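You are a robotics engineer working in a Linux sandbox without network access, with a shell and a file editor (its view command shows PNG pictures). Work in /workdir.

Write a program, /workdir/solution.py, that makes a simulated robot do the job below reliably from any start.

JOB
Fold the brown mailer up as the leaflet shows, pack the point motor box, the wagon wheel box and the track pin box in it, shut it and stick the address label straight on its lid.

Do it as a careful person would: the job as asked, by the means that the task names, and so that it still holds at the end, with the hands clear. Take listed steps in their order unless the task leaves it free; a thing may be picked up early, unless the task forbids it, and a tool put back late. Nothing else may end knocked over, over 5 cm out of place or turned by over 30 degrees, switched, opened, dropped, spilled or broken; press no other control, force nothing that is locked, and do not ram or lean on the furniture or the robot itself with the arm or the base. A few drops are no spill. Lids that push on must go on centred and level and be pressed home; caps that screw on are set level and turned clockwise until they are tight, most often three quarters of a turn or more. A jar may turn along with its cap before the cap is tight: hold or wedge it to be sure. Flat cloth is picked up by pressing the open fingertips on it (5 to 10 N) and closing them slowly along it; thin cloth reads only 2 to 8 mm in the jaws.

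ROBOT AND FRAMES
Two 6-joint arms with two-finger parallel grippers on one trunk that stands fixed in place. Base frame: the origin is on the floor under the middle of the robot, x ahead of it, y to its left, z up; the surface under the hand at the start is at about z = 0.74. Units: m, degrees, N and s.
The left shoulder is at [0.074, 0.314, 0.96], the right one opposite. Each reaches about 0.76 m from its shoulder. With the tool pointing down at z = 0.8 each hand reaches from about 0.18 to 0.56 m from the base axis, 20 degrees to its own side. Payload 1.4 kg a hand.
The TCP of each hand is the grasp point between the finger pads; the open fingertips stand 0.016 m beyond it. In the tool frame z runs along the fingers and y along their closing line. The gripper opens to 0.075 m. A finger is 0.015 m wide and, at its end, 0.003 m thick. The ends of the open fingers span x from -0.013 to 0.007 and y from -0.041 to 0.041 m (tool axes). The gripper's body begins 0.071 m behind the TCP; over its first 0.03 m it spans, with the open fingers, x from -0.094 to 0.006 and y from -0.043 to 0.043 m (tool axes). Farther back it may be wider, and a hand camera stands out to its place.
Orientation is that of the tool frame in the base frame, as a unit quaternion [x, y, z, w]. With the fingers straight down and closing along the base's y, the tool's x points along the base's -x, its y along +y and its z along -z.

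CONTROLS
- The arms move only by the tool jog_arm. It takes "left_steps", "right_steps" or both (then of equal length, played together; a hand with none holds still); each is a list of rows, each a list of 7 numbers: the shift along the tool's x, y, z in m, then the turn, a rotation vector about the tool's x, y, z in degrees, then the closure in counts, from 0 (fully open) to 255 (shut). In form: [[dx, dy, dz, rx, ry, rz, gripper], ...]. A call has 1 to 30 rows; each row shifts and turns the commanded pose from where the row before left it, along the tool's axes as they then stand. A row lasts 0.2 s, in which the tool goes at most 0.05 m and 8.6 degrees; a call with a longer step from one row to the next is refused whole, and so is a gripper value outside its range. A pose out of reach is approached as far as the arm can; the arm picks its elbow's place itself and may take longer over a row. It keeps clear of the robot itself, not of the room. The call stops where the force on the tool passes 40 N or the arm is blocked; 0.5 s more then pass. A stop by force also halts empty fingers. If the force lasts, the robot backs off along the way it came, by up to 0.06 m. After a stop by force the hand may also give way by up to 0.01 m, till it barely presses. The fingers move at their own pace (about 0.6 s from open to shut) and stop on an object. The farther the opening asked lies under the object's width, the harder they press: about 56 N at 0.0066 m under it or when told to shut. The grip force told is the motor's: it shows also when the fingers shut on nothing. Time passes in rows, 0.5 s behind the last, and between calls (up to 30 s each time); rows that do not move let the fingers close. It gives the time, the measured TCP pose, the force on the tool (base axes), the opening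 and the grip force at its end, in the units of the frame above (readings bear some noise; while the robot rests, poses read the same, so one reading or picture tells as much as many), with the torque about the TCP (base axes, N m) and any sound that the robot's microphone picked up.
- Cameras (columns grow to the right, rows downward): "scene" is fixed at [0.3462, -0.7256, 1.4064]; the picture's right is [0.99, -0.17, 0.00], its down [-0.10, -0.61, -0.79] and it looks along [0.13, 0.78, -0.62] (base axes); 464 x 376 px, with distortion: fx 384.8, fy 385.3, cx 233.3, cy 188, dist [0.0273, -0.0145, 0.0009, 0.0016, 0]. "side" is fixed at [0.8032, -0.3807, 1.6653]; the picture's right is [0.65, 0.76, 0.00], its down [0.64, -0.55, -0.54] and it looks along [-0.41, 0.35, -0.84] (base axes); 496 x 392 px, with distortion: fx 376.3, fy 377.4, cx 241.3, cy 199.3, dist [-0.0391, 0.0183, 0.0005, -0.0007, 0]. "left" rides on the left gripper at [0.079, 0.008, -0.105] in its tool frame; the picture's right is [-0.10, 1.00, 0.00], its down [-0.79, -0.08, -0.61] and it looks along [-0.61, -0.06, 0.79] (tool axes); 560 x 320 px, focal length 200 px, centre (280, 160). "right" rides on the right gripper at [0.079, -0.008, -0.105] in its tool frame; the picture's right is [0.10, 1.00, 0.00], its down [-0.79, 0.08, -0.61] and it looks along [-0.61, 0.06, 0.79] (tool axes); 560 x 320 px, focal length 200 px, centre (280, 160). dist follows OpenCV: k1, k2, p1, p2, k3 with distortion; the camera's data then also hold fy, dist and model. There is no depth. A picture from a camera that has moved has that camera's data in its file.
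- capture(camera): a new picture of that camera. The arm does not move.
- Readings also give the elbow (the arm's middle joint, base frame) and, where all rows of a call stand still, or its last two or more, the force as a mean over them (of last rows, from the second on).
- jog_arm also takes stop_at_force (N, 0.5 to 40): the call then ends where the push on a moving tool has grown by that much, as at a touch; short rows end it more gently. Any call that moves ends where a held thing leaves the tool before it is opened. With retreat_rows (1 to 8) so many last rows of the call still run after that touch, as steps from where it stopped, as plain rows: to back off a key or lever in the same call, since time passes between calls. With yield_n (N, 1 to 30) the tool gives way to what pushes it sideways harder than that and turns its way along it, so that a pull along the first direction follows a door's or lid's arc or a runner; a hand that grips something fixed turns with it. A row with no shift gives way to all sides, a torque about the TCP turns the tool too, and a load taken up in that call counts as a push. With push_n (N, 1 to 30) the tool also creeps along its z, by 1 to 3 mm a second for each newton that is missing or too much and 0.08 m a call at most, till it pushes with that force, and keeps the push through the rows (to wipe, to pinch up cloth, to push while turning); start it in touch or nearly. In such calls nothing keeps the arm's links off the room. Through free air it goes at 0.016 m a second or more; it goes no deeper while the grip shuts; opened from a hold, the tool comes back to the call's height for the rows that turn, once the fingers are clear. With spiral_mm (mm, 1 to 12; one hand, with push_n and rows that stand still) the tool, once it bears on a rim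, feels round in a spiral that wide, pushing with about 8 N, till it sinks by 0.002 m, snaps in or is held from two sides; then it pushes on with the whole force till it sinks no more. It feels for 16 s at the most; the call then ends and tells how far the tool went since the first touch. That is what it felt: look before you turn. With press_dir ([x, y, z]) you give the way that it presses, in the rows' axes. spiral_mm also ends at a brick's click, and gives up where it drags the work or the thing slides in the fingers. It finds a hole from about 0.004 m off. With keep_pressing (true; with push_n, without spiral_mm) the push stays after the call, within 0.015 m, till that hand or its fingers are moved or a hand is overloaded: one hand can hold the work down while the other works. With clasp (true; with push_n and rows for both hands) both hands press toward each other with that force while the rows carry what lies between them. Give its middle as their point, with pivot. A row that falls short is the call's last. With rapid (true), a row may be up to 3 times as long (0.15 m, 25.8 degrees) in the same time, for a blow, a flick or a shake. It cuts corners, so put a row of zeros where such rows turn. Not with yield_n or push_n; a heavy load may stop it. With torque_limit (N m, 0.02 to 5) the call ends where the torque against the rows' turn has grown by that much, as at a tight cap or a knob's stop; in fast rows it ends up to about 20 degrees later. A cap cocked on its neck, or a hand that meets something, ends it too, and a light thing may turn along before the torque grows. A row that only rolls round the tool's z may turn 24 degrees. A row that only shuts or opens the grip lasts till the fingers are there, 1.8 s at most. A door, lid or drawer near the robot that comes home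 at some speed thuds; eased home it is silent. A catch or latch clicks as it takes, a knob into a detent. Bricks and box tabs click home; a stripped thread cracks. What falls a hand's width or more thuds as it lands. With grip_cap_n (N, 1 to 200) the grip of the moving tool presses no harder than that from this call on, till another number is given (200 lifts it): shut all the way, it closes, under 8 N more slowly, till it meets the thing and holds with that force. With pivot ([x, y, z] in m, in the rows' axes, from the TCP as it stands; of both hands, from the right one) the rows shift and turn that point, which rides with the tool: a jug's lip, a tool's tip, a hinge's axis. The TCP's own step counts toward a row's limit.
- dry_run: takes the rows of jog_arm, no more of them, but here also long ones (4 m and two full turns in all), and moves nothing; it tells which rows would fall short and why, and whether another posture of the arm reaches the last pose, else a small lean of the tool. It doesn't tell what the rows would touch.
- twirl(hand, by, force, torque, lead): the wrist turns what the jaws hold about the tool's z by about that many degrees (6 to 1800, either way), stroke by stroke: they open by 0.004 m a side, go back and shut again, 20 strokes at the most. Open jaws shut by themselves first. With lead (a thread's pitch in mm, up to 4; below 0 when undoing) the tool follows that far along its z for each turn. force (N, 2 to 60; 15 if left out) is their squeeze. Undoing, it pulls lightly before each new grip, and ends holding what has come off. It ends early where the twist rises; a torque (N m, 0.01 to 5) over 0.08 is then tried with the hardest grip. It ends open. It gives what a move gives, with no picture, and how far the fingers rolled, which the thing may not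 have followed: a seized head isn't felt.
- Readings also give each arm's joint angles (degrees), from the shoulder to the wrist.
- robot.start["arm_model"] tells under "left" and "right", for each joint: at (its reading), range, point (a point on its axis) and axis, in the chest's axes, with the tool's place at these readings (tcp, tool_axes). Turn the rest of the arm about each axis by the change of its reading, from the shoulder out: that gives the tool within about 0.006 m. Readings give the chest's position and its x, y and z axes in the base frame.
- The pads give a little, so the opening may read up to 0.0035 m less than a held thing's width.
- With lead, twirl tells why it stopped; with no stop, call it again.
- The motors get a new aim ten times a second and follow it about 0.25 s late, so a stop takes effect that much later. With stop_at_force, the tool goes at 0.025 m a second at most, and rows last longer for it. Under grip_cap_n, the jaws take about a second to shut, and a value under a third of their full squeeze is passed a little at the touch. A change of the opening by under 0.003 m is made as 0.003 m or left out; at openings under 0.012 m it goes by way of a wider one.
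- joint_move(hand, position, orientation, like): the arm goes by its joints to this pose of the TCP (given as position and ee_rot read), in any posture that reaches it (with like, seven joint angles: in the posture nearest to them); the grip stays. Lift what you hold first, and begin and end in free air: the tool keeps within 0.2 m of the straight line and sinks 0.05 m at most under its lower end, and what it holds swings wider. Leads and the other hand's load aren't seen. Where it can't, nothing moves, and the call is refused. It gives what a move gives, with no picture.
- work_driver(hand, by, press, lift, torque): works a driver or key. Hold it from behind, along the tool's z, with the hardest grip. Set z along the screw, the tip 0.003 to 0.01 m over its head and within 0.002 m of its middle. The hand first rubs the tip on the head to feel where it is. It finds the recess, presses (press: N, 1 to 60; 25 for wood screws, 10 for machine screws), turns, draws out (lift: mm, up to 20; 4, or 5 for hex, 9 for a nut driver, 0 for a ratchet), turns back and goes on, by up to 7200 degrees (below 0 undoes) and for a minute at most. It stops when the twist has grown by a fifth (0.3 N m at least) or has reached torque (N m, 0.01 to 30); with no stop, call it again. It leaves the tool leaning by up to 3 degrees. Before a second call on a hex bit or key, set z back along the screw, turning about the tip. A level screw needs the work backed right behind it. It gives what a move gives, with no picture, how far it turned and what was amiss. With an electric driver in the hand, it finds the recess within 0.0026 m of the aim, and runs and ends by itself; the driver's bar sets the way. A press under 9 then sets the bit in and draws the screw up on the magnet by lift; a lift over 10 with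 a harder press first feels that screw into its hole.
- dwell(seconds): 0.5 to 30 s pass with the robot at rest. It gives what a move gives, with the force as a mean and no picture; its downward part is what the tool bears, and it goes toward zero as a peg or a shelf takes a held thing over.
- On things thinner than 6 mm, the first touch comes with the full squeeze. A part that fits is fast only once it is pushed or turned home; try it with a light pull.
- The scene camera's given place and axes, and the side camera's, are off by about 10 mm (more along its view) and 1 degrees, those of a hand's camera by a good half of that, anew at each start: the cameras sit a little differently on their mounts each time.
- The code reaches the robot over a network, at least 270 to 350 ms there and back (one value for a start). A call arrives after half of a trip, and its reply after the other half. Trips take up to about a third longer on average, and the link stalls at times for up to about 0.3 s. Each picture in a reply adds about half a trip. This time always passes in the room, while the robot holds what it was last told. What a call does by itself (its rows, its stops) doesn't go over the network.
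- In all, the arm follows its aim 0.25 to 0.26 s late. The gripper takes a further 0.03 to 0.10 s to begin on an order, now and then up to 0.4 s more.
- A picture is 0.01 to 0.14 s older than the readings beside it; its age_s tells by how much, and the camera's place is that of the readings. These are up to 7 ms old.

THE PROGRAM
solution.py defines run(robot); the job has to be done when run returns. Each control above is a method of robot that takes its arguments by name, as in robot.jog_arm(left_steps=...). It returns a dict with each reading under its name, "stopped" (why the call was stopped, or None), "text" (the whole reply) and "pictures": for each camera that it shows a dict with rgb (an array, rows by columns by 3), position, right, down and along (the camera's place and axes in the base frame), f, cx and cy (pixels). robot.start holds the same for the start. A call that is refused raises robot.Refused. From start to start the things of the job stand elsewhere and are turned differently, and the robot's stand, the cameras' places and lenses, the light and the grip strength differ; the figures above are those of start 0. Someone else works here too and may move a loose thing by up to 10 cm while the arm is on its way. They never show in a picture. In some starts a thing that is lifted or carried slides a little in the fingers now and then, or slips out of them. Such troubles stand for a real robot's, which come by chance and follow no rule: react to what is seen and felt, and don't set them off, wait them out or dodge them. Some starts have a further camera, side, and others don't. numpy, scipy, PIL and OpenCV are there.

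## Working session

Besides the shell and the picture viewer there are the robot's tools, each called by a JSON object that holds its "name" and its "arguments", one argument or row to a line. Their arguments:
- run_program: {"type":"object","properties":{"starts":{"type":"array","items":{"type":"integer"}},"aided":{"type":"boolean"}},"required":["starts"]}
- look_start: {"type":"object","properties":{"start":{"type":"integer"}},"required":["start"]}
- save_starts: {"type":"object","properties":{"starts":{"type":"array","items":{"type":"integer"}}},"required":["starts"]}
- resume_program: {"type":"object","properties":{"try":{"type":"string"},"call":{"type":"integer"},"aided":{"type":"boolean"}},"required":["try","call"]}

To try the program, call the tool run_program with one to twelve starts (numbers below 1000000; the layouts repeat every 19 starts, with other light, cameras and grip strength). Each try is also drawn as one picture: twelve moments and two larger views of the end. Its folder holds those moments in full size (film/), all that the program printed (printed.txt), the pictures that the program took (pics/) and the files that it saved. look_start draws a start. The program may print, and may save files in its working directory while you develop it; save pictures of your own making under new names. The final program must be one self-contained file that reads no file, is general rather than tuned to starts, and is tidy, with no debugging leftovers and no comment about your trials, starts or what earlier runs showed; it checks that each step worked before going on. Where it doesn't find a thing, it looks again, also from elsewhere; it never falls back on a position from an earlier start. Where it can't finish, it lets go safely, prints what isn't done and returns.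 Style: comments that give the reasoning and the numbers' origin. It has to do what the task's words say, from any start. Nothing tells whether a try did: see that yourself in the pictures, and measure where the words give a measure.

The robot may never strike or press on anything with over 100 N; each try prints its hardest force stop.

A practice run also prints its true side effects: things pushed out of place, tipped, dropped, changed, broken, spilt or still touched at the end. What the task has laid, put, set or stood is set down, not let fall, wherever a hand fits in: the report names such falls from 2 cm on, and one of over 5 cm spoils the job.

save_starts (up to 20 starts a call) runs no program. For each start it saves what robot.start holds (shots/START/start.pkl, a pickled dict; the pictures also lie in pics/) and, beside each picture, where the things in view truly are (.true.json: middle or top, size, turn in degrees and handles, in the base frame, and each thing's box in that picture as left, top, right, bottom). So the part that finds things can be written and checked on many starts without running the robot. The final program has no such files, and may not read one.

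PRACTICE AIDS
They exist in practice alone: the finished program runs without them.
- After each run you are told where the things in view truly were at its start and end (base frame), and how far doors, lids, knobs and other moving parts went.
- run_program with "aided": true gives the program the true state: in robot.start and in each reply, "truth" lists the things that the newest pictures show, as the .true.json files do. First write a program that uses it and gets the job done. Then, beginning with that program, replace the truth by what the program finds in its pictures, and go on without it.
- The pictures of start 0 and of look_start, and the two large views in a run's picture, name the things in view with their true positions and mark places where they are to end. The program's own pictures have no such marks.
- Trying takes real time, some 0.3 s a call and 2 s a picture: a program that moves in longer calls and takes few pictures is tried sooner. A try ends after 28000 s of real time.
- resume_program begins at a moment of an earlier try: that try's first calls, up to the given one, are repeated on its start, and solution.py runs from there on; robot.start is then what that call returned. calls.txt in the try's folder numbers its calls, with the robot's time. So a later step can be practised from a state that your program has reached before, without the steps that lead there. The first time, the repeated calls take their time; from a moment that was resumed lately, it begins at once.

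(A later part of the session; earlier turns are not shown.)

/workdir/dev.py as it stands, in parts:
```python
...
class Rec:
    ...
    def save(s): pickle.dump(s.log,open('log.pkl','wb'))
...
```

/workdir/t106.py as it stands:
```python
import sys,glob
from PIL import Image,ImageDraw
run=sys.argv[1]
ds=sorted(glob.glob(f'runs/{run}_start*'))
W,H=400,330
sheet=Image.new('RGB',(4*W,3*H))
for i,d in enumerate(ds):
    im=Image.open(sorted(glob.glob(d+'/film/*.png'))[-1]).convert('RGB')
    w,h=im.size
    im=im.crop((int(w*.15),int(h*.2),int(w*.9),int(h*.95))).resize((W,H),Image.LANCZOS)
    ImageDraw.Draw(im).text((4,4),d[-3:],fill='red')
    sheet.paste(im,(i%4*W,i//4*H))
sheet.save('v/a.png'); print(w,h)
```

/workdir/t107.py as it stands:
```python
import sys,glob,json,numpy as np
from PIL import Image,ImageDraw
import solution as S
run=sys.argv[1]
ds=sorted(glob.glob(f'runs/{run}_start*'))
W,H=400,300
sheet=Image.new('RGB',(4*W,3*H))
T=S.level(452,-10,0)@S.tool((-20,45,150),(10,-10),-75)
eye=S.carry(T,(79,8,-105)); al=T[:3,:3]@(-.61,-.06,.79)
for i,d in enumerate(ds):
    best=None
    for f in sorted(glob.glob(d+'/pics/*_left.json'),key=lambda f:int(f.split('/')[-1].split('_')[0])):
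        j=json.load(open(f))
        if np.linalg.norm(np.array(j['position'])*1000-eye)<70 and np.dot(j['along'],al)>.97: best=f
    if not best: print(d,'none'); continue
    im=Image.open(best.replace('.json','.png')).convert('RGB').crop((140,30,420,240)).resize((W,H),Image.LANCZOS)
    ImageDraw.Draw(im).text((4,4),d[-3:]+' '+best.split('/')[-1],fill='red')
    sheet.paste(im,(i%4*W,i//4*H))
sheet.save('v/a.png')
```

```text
truly, at the start (base frame, m): brown mailer middle [0.436, 0.028, 0.741], turned -93.0 degrees; point motor box middle [0.53, 0.508, 0.754], turned -21.0 degrees; brown mailer inside top [0.44, 0.028, 0.743], turned -93.0 degrees; wagon wheel box middle [0.501, 0.432, 0.754], turned -21.0 degrees; track pin box middle [0.472, 0.355, 0.754], turned -21.0 degrees; address label middle [0.488, -0.339, 0.815], turned -86.0 degrees; label feeder middle [0.531, -0.336, 0.777], turned -86.0 degrees; brown mailer right inner wall middle [0.426, -0.181, 0.741], turned to 0.0 degrees (shut 90.0, open 0.0); brown mailer right wall top middle [0.428, -0.141, 0.741], turned to 0.0 degrees (shut 90.0, open 0.0); brown mailer right front ear middle [0.339, -0.083, 0.741], turned to -0.0 degrees (shut 90.0, open 0.0); order board middle [0.502, 0.434, 0.743], turned -21.0 degrees; brown mailer right outer wall middle [0.43, -0.102, 0.741], turned to -0.0 degrees (shut 90.0, open 0.0); brown mailer left inner wall middle [0.446, 0.237, 0.741], turned to 0.0 degrees (shut 90.0, open 0.0); brown mailer right back ear middle [0.522, -0.091, 0.741], turned to 0.0 degrees (shut 90.0, open 0.0)
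truly, at the end (base frame, m): address label middle [0.469, -0.038, 0.814], turned -90.0 degrees; label feeder middle [0.531, -0.336, 0.777], turned -86.0 degrees; order board middle [0.504, 0.435, 0.743], turned -21.0 degrees; brown mailer right wall top middle [0.468, -0.107, 0.814], turned to 94.7 degrees (shut 90.0, open 0.0); brown mailer right outer wall middle [0.468, -0.111, 0.778], turned to 89.7 degrees (shut 90.0, open 0.0); brown mailer right inner wall middle [0.468, -0.103, 0.778], turned to 84.7 degrees (shut 90.0, open 0.0); brown mailer right lid wing middle [0.47, -0.099, 0.785], turned to 89.2 degrees (shut 90.0, open 0.0); brown mailer left wall top middle [0.472, 0.073, 0.814], turned to 93.4 degrees (shut 90.0, open 0.0); brown mailer left outer wall middle [0.472, 0.076, 0.778], turned to 89.6 degrees (shut 90.0, open 0.0); brown mailer left inner wall middle [0.472, 0.069, 0.778], turned to 86.0 degrees (shut 90.0, open 0.0); brown mailer front wall middle [0.413, -0.016, 0.778], turned to 89.4 degrees (shut 90.0, open 0.0); brown mailer lid middle [0.47, -0.017, 0.812], turned to 91.4 degrees (shut 90.0, open 0.0); brown mailer back wall middle [0.526, -0.018, 0.778], turned to 91.0 degrees (shut 90.0, open 0.0)
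truly, parts that move: brown mailer right inner wall turns from 90 (shut) to 0 (open) degrees: 0 at the start, -0.7 to 101 on the way, 84.7 at the end; brown mailer right wall top turns from 90 (shut) to 0 (open) degrees: 0 at the start, -0.6 to 99.5 on the way, 94.7 at the end; brown mailer right front ear turns from 90 (shut) to 0 (open) degrees: -0 at the start, -41.3 to 161.7 on the way, 89.5 at the end; brown mailer right outer wall turns from 90 (shut) to 0 (open) degrees: -0 at the start, -0.1 to 90.3 on the way, 89.7 at the end; brown mailer left inner wall turns from 90 (shut) to 0 (open) degrees: 0 at the start, 0 to 110 on the way, 86 at the end; brown mailer right back ear turns from 90 (shut) to 0 (open) degrees: 0 at the start, 0 to 163.9 on the way, 89.5 at the end; brown mailer left wall top turns from 90 (shut) to 0 (open) degrees: 0 at the start, 0 to 99.3 on the way, 93.4 at the end; brown mailer left front ear turns from 90 (shut) to 0 (open) degrees: -0 at the start, -41.3 to 160 on the way, 89.5 at the end
The mailer is folded, packed, shut and labelled.

start 199: the program ran to its end; ended at 1328 s after 930 calls; force stops 0; side effects: none; picture: runs/121_start199/film.png
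truly, at the start (base frame, m): brown mailer middle [0.331, -0.071, 0.741], turned -98.0 degrees; point motor box middle [0.609, 0.331, 0.754], turned -46.0 degrees; brown mailer inside top [0.335, -0.072, 0.743], turned -98.0 degrees; wagon wheel box middle [0.55, 0.273, 0.754], turned -46.0 degrees; track pin box middle [0.492, 0.216, 0.754], turned -46.0 degrees; address label middle [0.418, -0.453, 0.815], turned -86.0 degrees; brown mailer front wall middle [0.239, -0.059, 0.741], turned to 0.0 degrees (shut 90.0, open 0.0); brown mailer right outer wall middle [0.314, -0.2, 0.741], turned to -0.0 degrees (shut 90.0, open 0.0); brown mailer back wall middle [0.424, -0.084, 0.741], turned to -0.0 degrees (shut 90.0, open 0.0); brown mailer right front ear middle [0.225, -0.173, 0.741], turned to -0.0 degrees (shut 90.0, open 0.0); brown mailer right back ear middle [0.407, -0.198, 0.741], turned to 0.0 degrees (shut 90.0, open 0.0); brown mailer right wall top middle [0.309, -0.24, 0.741], turned to 0.0 degrees (shut 90.0, open 0.0); brown mailer left outer wall middle [0.348, 0.058, 0.741], turned to -0.0 degrees (shut 90.0, open 0.0); brown mailer left front ear middle [0.256, 0.055, 0.741], turned to -0.0 degrees (shut 90.0, open 0.0); brown mailer left back ear middle [0.437, 0.031, 0.741], turned to 0.0 degrees (shut 90.0, open 0.0); brown mailer right inner wall middle [0.304, -0.279, 0.741], turned to 0.0 degrees (shut 90.0, open 0.0)
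truly, at the end (base frame, m): address label middle [0.447, -0.029, 0.814], turned -91.0 degrees; label feeder middle [0.461, -0.45, 0.777], turned -86.0 degrees; order board middle [0.556, 0.275, 0.743], turned -46.0 degrees; brown mailer left wall top middle [0.445, 0.085, 0.814], turned to 93.1 degrees (shut 90.0, open 0.0); brown mailer left outer wall middle [0.445, 0.088, 0.778], turned to 89.6 degrees (shut 90.0, open 0.0); brown mailer left inner wall middle [0.445, 0.081, 0.778], turned to 86.6 degrees (shut 90.0, open 0.0); brown mailer lid middle [0.445, -0.005, 0.812], turned to 91.4 degrees (shut 90.0, open 0.0); brown mailer front wall middle [0.388, -0.005, 0.778], turned to 89.4 degrees (shut 90.0, open 0.0); brown mailer tuck flap middle [0.391, -0.005, 0.777], turned to 88.2 degrees (shut 90.0, open 0.0)
truly, parts that move: brown mailer front wall turns from 90 (shut) to 0 (open) degrees: 0 at the start, 0 to 152.5 on the way, 89.4 at the end; brown mailer right outer wall turns from 90 (shut) to 0 (open) degrees: -0 at the start, -0.5 to 90.3 on the way, 89.6 at the end; brown mailer back wall turns from 90 (shut) to 0 (open) degrees: -0 at the start, -0 to 92.4 on the way, 91 at the end; brown mailer right front ear turns from 90 (shut) to 0 (open) degrees: -0 at the start, -39.2 to 161.1 on the way, 89.5 at the end; brown mailer right back ear turns from 90 (shut) to 0 (open) degrees: 0 at the start, 0 to 165.3 on the way, 89.5 at the end; brown mailer right wall top turns from 90 (shut) to 0 (open) degrees: 0 at the start, -0.5 to 99.3 on the way, 93.5 at the end; brown mailer left outer wall turns from 90 (shut) to 0 (open) degrees: -0 at the start, -0.1 to 90.2 on the way, 89.6 at the end; brown mailer left front ear turns from 90 (shut) to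 0 (open) degrees: -0 at the start, -39.2 to 160.5 on the way, 89.5 at the end
The mailer is folded, packed, shut and labelled.

start 200: the program ran to its end; ended at 1286 s after 857 calls; force stops 0; side effects: none; picture: runs/121_start200/film.png
truly, at the start (base frame, m): brown mailer middle [0.404, -0.066, 0.741], turned -109.0 degrees; point motor box middle [0.59, 0.319, 0.754], turned 55.0 degrees; brown mailer inside top [0.408, -0.067, 0.743], turned -109.0 degrees; wagon wheel box middle [0.656, 0.272, 0.754], turned 55.0 degrees; track pin box middle [0.723, 0.224, 0.754], turned 55.0 degrees; address label middle [0.527, -0.417, 0.815], turned -69.0 degrees; brown mailer right front ear middle [0.281, -0.146, 0.741], turned to -0.0 degrees (shut 90.0, open 0.0); brown mailer right outer wall middle [0.363, -0.189, 0.741], turned to -0.0 degrees (shut 90.0, open 0.0); brown mailer front wall middle [0.316, -0.036, 0.741], turned to 0.0 degrees (shut 90.0, open 0.0); brown mailer right wall top middle [0.35, -0.227, 0.741], turned to 0.0 degrees (shut 90.0, open 0.0); brown mailer right inner wall middle [0.337, -0.264, 0.741], turned to 0.0 degrees (shut 90.0, open 0.0); brown mailer right back ear middle [0.454, -0.204, 0.741], turned to 0.0 degrees (shut 90.0, open 0.0); brown mailer back wall middle [0.492, -0.096, 0.741], turned to -0.0 degrees (shut 90.0, open 0.0); brown mailer left front ear middle [0.354, 0.073, 0.741], turned to -0.0 degrees (shut 90.0, open 0.0); brown mailer left outer wall middle [0.446, 0.057, 0.741], turned to -0.0 degrees (shut 90.0, open 0.0); brown mailer right lid wing middle [0.543, -0.228, 0.741], turned to 0.0 degrees (shut 90.0, open 0.0)
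truly, at the end (base frame, m): address label middle [0.444, -0.037, 0.814], turned -91.0 degrees; label feeder middle [0.568, -0.401, 0.777], turned -68.0 degrees; brown mailer right wall top middle [0.448, -0.106, 0.814], turned to 94.7 degrees (shut 90.0, open 0.0); brown mailer right outer wall middle [0.448, -0.109, 0.778], turned to 89.7 degrees (shut 90.0, open 0.0); brown mailer right inner wall middle [0.448, -0.102, 0.778], turned to 84.8 degrees (shut 90.0, open 0.0); brown mailer right lid wing middle [0.45, -0.098, 0.785], turned to 89.2 degrees (shut 90.0, open 0.0); brown mailer left wall top middle [0.449, 0.074, 0.814], turned to 93.1 degrees (shut 90.0, open 0.0); brown mailer left outer wall middle [0.449, 0.078, 0.778], turned to 89.6 degrees (shut 90.0, open 0.0); brown mailer left inner wall middle [0.449, 0.07, 0.778], turned to 86.4 degrees (shut 90.0, open 0.0); brown mailer left lid wing middle [0.451, 0.066, 0.785], turned to 89.2 degrees (shut 90.0, open 0.0); brown mailer lid middle [0.449, -0.016, 0.812], turned to 91.4 degrees (shut 90.0, open 0.0); brown mailer front wall middle [0.392, -0.016, 0.778], turned to 89.3 degrees (shut 90.0, open 0.0); order board middle [0.656, 0.273, 0.743], turned 55.0 degrees; brown mailer back wall middle [0.504, -0.016, 0.778], turned to 91.0 degrees (shut 90.0, open 0.0)
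truly, parts that move: brown mailer right front ear turns from 90 (shut) to 0 (open) degrees: -0 at the start, -45.8 to 161.5 on the way, 89.5 at the end; brown mailer right outer wall turns from 90 (shut) to 0 (open) degrees: -0 at the start, -0.1 to 90.3 on the way, 89.7 at the end; brown mailer front wall turns from 90 (shut) to 0 (open) degrees: 0 at the start, 0 to 154 on the way, 89.3 at the end; brown mailer right wall top turns from 90 (shut) to 0 (open) degrees: 0 at the start, -0.3 to 99.4 on the way, 94.7 at the end; brown mailer right inner wall turns from 90 (shut) to 0 (open) degrees: 0 at the start, -0.4 to 101.3 on the way, 84.8 at the end; brown mailer right back ear turns from 90 (shut) to 0 (open) degrees: 0 at the start, 0 to 162.7 on the way, 89.5 at the end; brown mailer back wall turns from 90 (shut) to 0 (open) degrees: -0 at the start, -0.1 to 92.4 on the way, 91 at the end; brown mailer left front ear turns from 90 (shut) to 0 (open) degrees: -0 at the start, -27.5 to 160.4 on the way, 89.5 at the end
The mailer is folded, packed, shut and labelled.

start 201: the program ran to its end; ended at 1281 s after 893 calls; force stops 0; side effects: none; picture: runs/121_start201/film.png
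truly, at the start (base frame, m): brown mailer middle [0.279, -0.02, 0.741], turned -74.0 degrees; point motor box middle [0.524, 0.347, 0.754], turned -83.0 degrees; brown mailer inside top [0.282, -0.019, 0.743], turned -74.0 degrees; wagon wheel box middle [0.443, 0.337, 0.754], turned -83.0 degrees; track pin box middle [0.361, 0.328, 0.754], turned -83.0 degrees; address label middle [0.382, -0.382, 0.815], turned -94.0 degrees; brown mailer front wall middle [0.189, -0.046, 0.741], turned to 0.0 degrees (shut 90.0, open 0.0); brown mailer back wall middle [0.368, 0.005, 0.741], turned to -0.0 degrees (shut 90.0, open 0.0); brown mailer right outer wall middle [0.314, -0.145, 0.741], turned to -0.0 degrees (shut 90.0, open 0.0); brown mailer right front ear middle [0.222, -0.156, 0.741], turned to -0.0 degrees (shut 90.0, open 0.0); brown mailer left outer wall middle [0.243, 0.105, 0.741], turned to -0.0 degrees (shut 90.0, open 0.0); brown mailer right back ear middle [0.398, -0.106, 0.741], turned to 0.0 degrees (shut 90.0, open 0.0); brown mailer left front ear middle [0.159, 0.065, 0.741], turned to -0.0 degrees (shut 90.0, open 0.0); brown mailer left back ear middle [0.335, 0.116, 0.741], turned to 0.0 degrees (shut 90.0, open 0.0); brown mailer right wall top middle [0.325, -0.184, 0.741], turned to 0.0 degrees (shut 90.0, open 0.0); brown mailer left wall top middle [0.232, 0.143, 0.741], turned to 0.0 degrees (shut 90.0, open 0.0)
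truly, at the end (base frame, m): address label middle [0.453, -0.035, 0.814], turned -92.0 degrees; order board middle [0.445, 0.338, 0.743], turned -83.0 degrees; label feeder middle [0.425, -0.385, 0.777], turned -94.0 degrees; brown mailer left wall top middle [0.457, 0.079, 0.814], turned to 93.8 degrees (shut 90.0, open 0.0); brown mailer left outer wall middle [0.457, 0.082, 0.778], turned to 89.6 degrees (shut 90.0, open 0.0); brown mailer left inner wall middle [0.457, 0.075, 0.778], turned to 85.6 degrees (shut 90.0, open 0.0); brown mailer left lid wing middle [0.459, 0.071, 0.785], turned to 89.2 degrees (shut 90.0, open 0.0); brown mailer front wall middle [0.397, -0.009, 0.778], turned to 89.3 degrees (shut 90.0, open 0.0); brown mailer tuck flap middle [0.4, -0.009, 0.777], turned to 88.3 degrees (shut 90.0, open 0.0); brown mailer lid middle [0.454, -0.011, 0.812], turned to 91.4 degrees (shut 90.0, open 0.0)
truly, parts that move: brown mailer front wall turns from 90 (shut) to 0 (open) degrees: 0 at the start, 0 to 162.4 on the way, 89.3 at the end; brown mailer back wall turns from 90 (shut) to 0 (open) degrees: -0 at the start, -0.1 to 92.4 on the way, 91 at the end; brown mailer right outer wall turns from 90 (shut) to 0 (open) degrees: -0 at the start, -0.3 to 90.3 on the way, 89.6 at the end; brown mailer right front ear turns from 90 (shut) to 0 (open) degrees: -0 at the start, -75.3 to 159.9 on the way, 89.5 at the end; brown mailer left outer wall turns from 90 (shut) to 0 (open) degrees: -0 at the start, -1.9 to 90.3 on the way, 89.6 at the end; brown mailer right back ear turns from 90 (shut) to 0 (open) degrees: 0 at the start, 0 to 164.2 on the way, 89.5 at the end; brown mailer left front ear turns from 90 (shut) to 0 (open) degrees: -0 at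 the start, -36.9 to 160.6 on the way, 89.5 at the end; brown mailer left back ear turns from 90 (shut) to 0 (open) degrees: 0 at the start, 0 to 162.8 on the way, 89.5 at the end
The mailer is folded, packed, shut and labelled.

start 202: the program ran to its end; ended at 1207 s after 851 calls; force stops 0; side effects: none; picture: runs/121_start202/film.png
truly, at the start (base frame, m): brown mailer middle [0.387, -0.019, 0.741], turned -96.0 degrees; point motor box middle [0.513, 0.347, 0.754], turned 99.0 degrees; brown mailer inside top [0.391, -0.019, 0.743], turned -96.0 degrees; wagon wheel box middle [0.594, 0.36, 0.754], turned 99.0 degrees; track pin box middle [0.675, 0.372, 0.754], turned 99.0 degrees; address label middle [0.5, -0.393, 0.815], turned -67.0 degrees; brown mailer front wall middle [0.294, -0.01, 0.741], turned to 0.0 degrees (shut 90.0, open 0.0); brown mailer right front ear middle [0.284, -0.124, 0.741], turned to -0.0 degrees (shut 90.0, open 0.0); brown mailer right outer wall middle [0.374, -0.148, 0.741], turned to -0.0 degrees (shut 90.0, open 0.0); brown mailer left front ear middle [0.307, 0.105, 0.741], turned to -0.0 degrees (shut 90.0, open 0.0); brown mailer right wall top middle [0.37, -0.188, 0.741], turned to 0.0 degrees (shut 90.0, open 0.0); brown mailer left outer wall middle [0.399, 0.111, 0.741], turned to -0.0 degrees (shut 90.0, open 0.0); brown mailer right inner wall middle [0.366, -0.227, 0.741], turned to 0.0 degrees (shut 90.0, open 0.0); brown mailer back wall middle [0.479, -0.028, 0.741], turned to -0.0 degrees (shut 90.0, open 0.0); brown mailer right back ear middle [0.466, -0.143, 0.741], turned to 0.0 degrees (shut 90.0, open 0.0); brown mailer left wall top middle [0.403, 0.15, 0.741], turned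 to 0.0 degrees (shut 90.0, open 0.0)
truly, at the end (base frame, m): address label middle [0.439, -0.026, 0.814], turned -96.0 degrees; label feeder middle [0.54, -0.376, 0.777], turned -67.0 degrees; brown mailer right wall top middle [0.441, -0.1, 0.814], turned to 92.9 degrees (shut 90.0, open 0.0); brown mailer right outer wall middle [0.441, -0.104, 0.778], turned to 89.6 degrees (shut 90.0, open 0.0); brown mailer right inner wall middle [0.442, -0.097, 0.778], turned to 86.6 degrees (shut 90.0, open 0.0); brown mailer right lid wing middle [0.444, -0.093, 0.785], turned to 89.1 degrees (shut 90.0, open 0.0); order board middle [0.593, 0.358, 0.743], turned 98.0 degrees; brown mailer lid middle [0.45, -0.011, 0.812], turned to 91.4 degrees (shut 90.0, open 0.0); brown mailer front wall middle [0.393, -0.005, 0.778], turned to 89.4 degrees (shut 90.0, open 0.0); brown mailer back wall middle [0.505, -0.016, 0.778], turned to 91.0 degrees (shut 90.0, open 0.0)
truly, parts that move: brown mailer front wall turns from 90 (shut) to 0 (open) degrees: 0 at the start, 0 to 152.8 on the way, 89.4 at the end; brown mailer right front ear turns from 90 (shut) to 0 (open) degrees: -0 at the start, -42.1 to 161.3 on the way, 89.5 at the end; brown mailer right outer wall turns from 90 (shut) to 0 (open) degrees: -0 at the start, -0.4 to 90.3 on the way, 89.6 at the end; brown mailer left front ear turns from 90 (shut) to 0 (open) degrees: -0 at the start, -42.1 to 160.7 on the way, 89.5 at the end; brown mailer right wall top turns from 90 (shut) to 0 (open) degrees: 0 at the start, -0.8 to 99.4 on the way, 92.9 at the end; brown mailer left outer wall turns from 90 (shut) to 0 (open) degrees: -0 at the start, -1.5 to 90.3 on the way, 89.7 at the end; brown mailer right inner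 wall turns from 90 (shut) to 0 (open) degrees: 0 at the start, -0.8 to 110.8 on the way, 86.6 at the end; brown mailer back wall turns from 90 (shut) to 0 (open) degrees: -0 at the start, -0.1 to 92.4 on the way, 91 at the end
The mailer is folded, packed, shut and labelled.

start 210: the program ran to its end; ended at 1248 s after 867 calls; force stops 0; side effects: none; picture: runs/121_start210/film.png
truly, at the start (base frame, m): brown mailer middle [0.28, 0.033, 0.741], turned -68.0 degrees; point motor box middle [0.299, 0.508, 0.754], turned 14.0 degrees; brown mailer inside top [0.284, 0.034, 0.743], turned -68.0 degrees; wagon wheel box middle [0.318, 0.429, 0.754], turned 14.0 degrees; track pin box middle [0.338, 0.349, 0.754], turned 14.0 degrees; address label middle [0.411, -0.299, 0.815], turned -113.0 degrees; brown mailer front wall middle [0.194, -0.001, 0.741], turned to -0.0 degrees (shut 90.0, open 0.0); brown mailer left inner wall middle [0.203, 0.227, 0.741], turned to 0.0 degrees (shut 90.0, open 0.0); brown mailer left wall top middle [0.218, 0.191, 0.741], turned to 0.0 degrees (shut 90.0, open 0.0); brown mailer left back ear middle [0.323, 0.174, 0.741], turned to 0.0 degrees (shut 90.0, open 0.0); brown mailer right outer wall middle [0.328, -0.088, 0.741], turned to -0.0 degrees (shut 90.0, open 0.0); brown mailer right front ear middle [0.237, -0.108, 0.741], turned to -0.0 degrees (shut 90.0, open 0.0); brown mailer back wall middle [0.367, 0.067, 0.741], turned to -0.0 degrees (shut 90.0, open 0.0); brown mailer left outer wall middle [0.232, 0.154, 0.741], turned to -0.0 degrees (shut 90.0, open 0.0); brown mailer left lid wing middle [0.411, 0.202, 0.741], turned to 0.0 degrees (shut 90.0, open 0.0); brown mailer right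 back ear middle [0.408, -0.041, 0.741], turned to 0.0 degrees (shut 90.0, open 0.0)
truly, at the end (base frame, m): address label middle [0.456, -0.034, 0.814], turned -93.0 degrees; order board middle [0.324, 0.434, 0.743], turned 14.0 degrees; label feeder middle [0.451, -0.316, 0.777], turned -113.0 degrees; brown mailer left wall top middle [0.459, 0.081, 0.814], turned to 94.7 degrees (shut 90.0, open 0.0); brown mailer left outer wall middle [0.459, 0.084, 0.778], turned to 89.7 degrees (shut 90.0, open 0.0); brown mailer left inner wall middle [0.458, 0.077, 0.778], turned to 84.7 degrees (shut 90.0, open 0.0); brown mailer left lid wing middle [0.46, 0.073, 0.785], turned to 89.2 degrees (shut 90.0, open 0.0); brown mailer front wall middle [0.395, -0.005, 0.778], turned to 89.4 degrees (shut 90.0, open 0.0); brown mailer tuck flap middle [0.398, -0.005, 0.777], turned to 88.2 degrees (shut 90.0, open 0.0); brown mailer right wall top middle [0.446, -0.099, 0.814], turned to 92.9 degrees (shut 90.0, open 0.0); brown mailer lid middle [0.452, -0.009, 0.812], turned to 91.5 degrees (shut 90.0, open 0.0); brown mailer right outer wall middle [0.445, -0.102, 0.778], turned to 89.6 degrees (shut 90.0, open 0.0)
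truly, parts that move: brown mailer front wall turns from 90 (shut) to 0 (open) degrees: -0 at the start, -0 to 153.2 on the way, 89.4 at the end; brown mailer left inner wall turns from 90 (shut) to 0 (open) degrees: 0 at the start, -0.4 to 106.5 on the way, 84.7 at the end; brown mailer left wall top turns from 90 (shut) to 0 (open) degrees: 0 at the start, -0.3 to 99.2 on the way, 94.7 at the end; brown mailer left back ear turns from 90 (shut) to 0 (open) degrees: 0 at the start, 0 to 165 on the way, 89.5 at the end; brown mailer right outer wall turns from 90 (shut) to 0 (open) degrees: -0 at the start, -0.9 to 90.3 on the way, 89.6 at the end; brown mailer right front ear turns from 90 (shut) to 0 (open) degrees: -0 at the start, -43.3 to 161.1 on the way, 89.5 at the end; brown mailer back wall turns from 90 (shut) to 0 (open) degrees: -0 at the start, -0 to 92.4 on the way, 90.9 at the end; brown mailer left outer wall turns from 90 (shut) to 0 (open) degrees: -0 at the start, -0.7 to 90.3 on the way, 89.7 at the end
The mailer is folded, packed, shut and labelled.
```

```bash
cd /workdir && cmp solution.py v/solution_121.py && python3 t106.py 121 && cp v/a.png v/end121.png && timeout 200 python3 t107.py 121 && cp v/a.png v/in121.png; grep -n -i "\bopen(\|import \|start[0-9]\|trial\|debug\|B_LOG\|B_MARK" solution.py | head -20
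```

```text
640 400
6:import re
7:from copy import copy
8:from functools import cache
9:from itertools import product
11:import cv2
12:import numpy as np
13:from scipy.sparse.csgraph import dijkstra
14:from scipy.spatial import ConvexHull
15:from scipy.spatial.transform import Rotation
686:def slab_marks(length, width, height, depths, middle=0.0):
837:    template = np.r_[slab_marks(*size, (1, 3, 7)), marks(np.vstack(stripes), UP, 1)]
859:    label, feeder = slab_marks(80, 60, 0, (0.7, 2, 6)), slab_marks(118, 120, FEEDER, (8,), 43) * (1, 1, 1, 1, 1, 1, -0.7)
866:    flanks = slab_marks(118, 120, FEEDER, (14,), 43).reshape(16, 7, 7)[np.arange(16) % 4 > 0, 1::2].reshape(-1, 7)
874:                  slab_marks(110, 240, BOARD, (3, 10)),
2960:    stuck = Thing("label", [lambda view: -brown(view)], slab_marks(80, 60, 0, (1, 3, 6)), job.label.solid.pieces, TOP, None, [0])
```

View /workdir/v/end121.png

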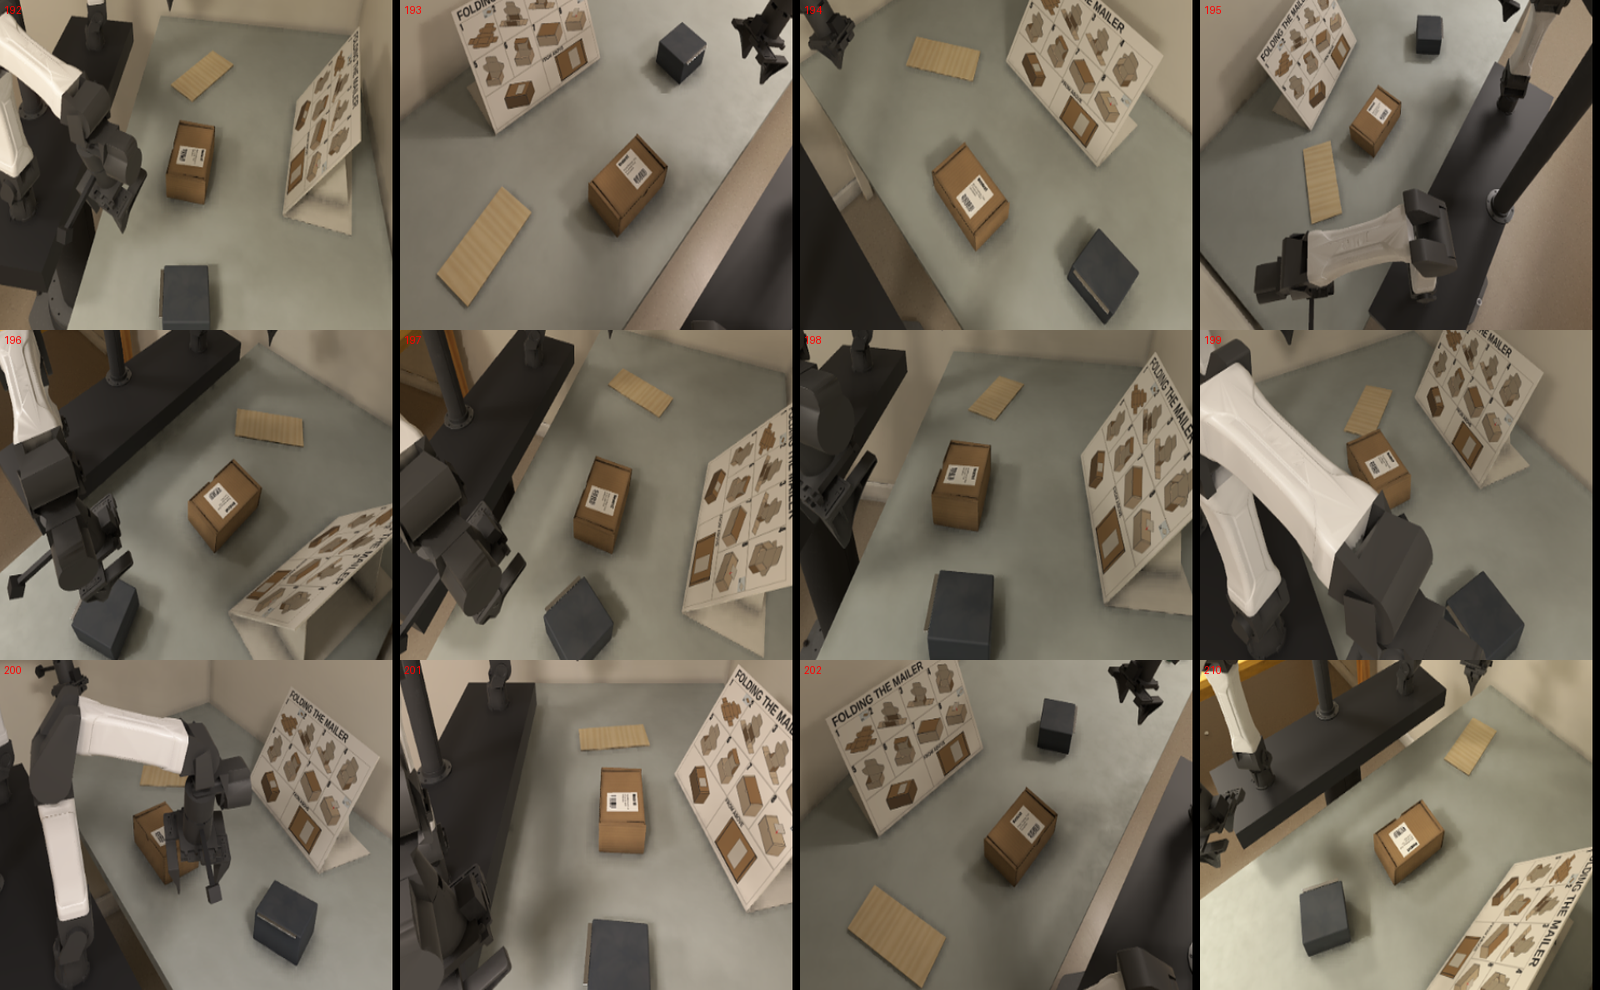

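View /workdir/v/in121.png

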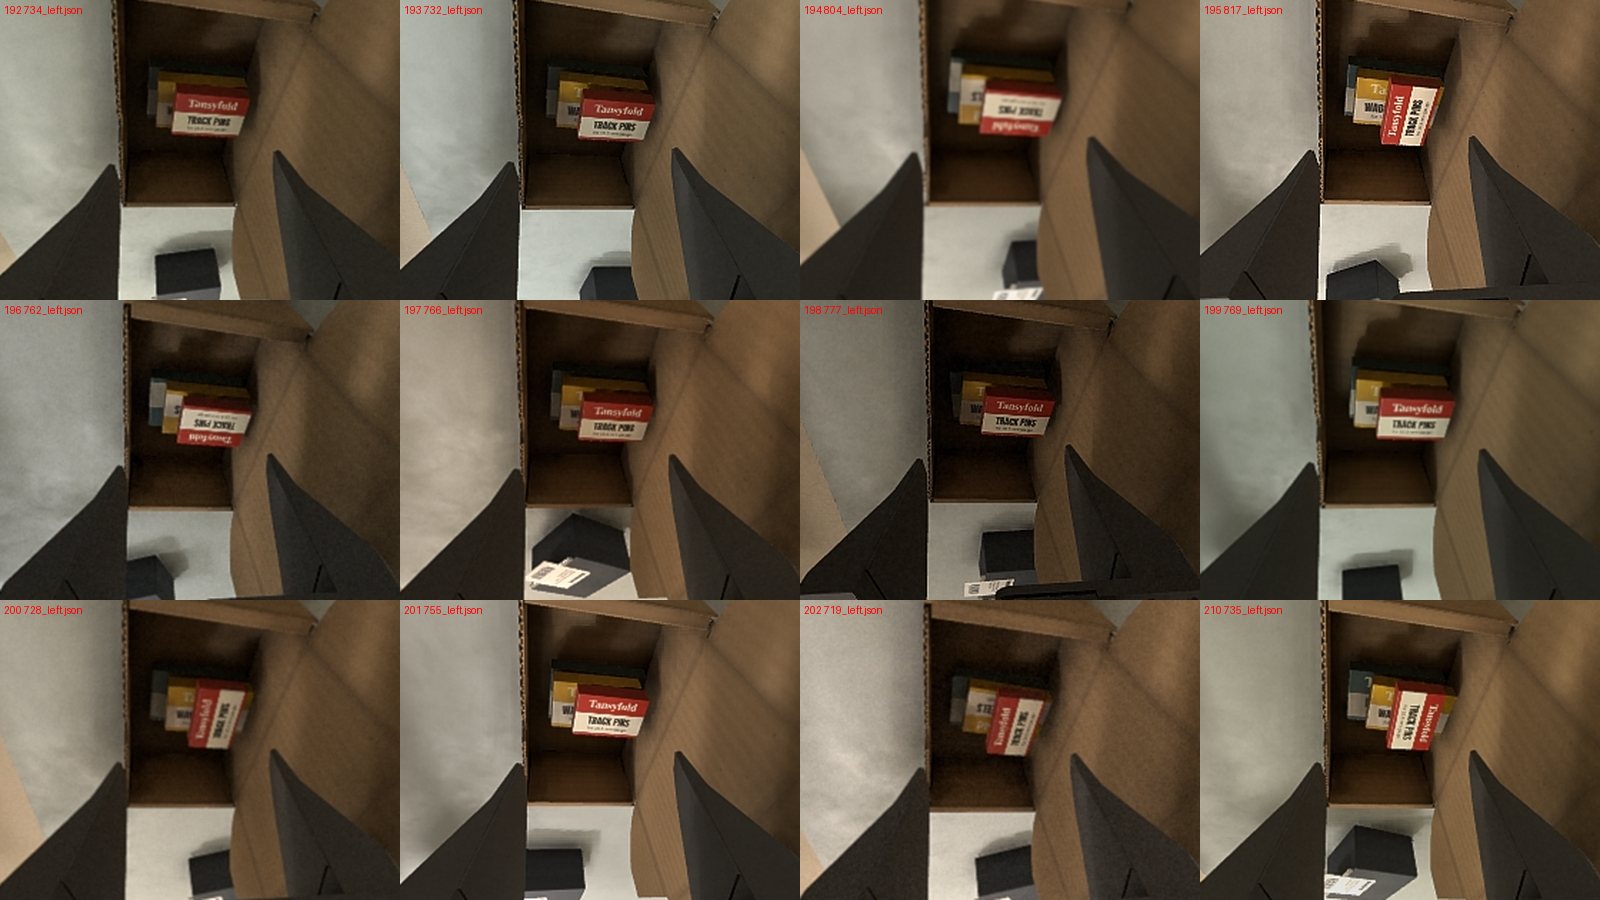

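```bash
cd /workdir && python3 - <<'EOF'
from PIL import Image
import glob
a=Image.open('runs/121_start195/film.png').convert('RGB').crop((0,600,1280,1000))
fs=sorted(glob.glob('runs/121_start195/pics/*.png'),key=lambda f:int(f.split('/')[-1].split('_')[0]))[-2:]
print(fs)
s=Image.new('RGB',(1280,800)); s.paste(a,(0,0))
for i,f in enumerate(fs): s.paste(Image.open(f).convert('RGB'),(640*i,400))
s.save('v/a.png')
EOF
cmp solution.py v/solution_121.py && echo final
```

```text
['runs/121_start195/pics/997_scene.png', 'runs/121_start195/pics/998_side.png']
final
```

View /workdir/v/a.png

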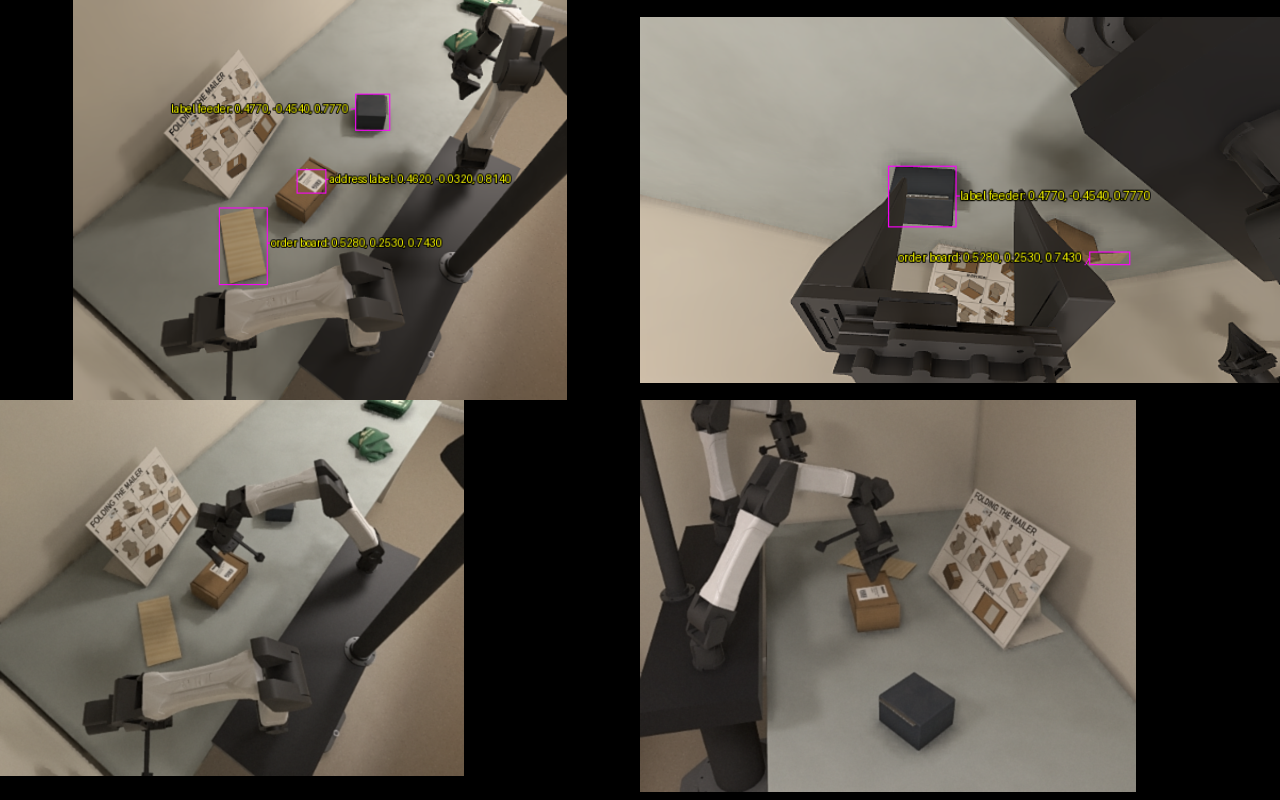

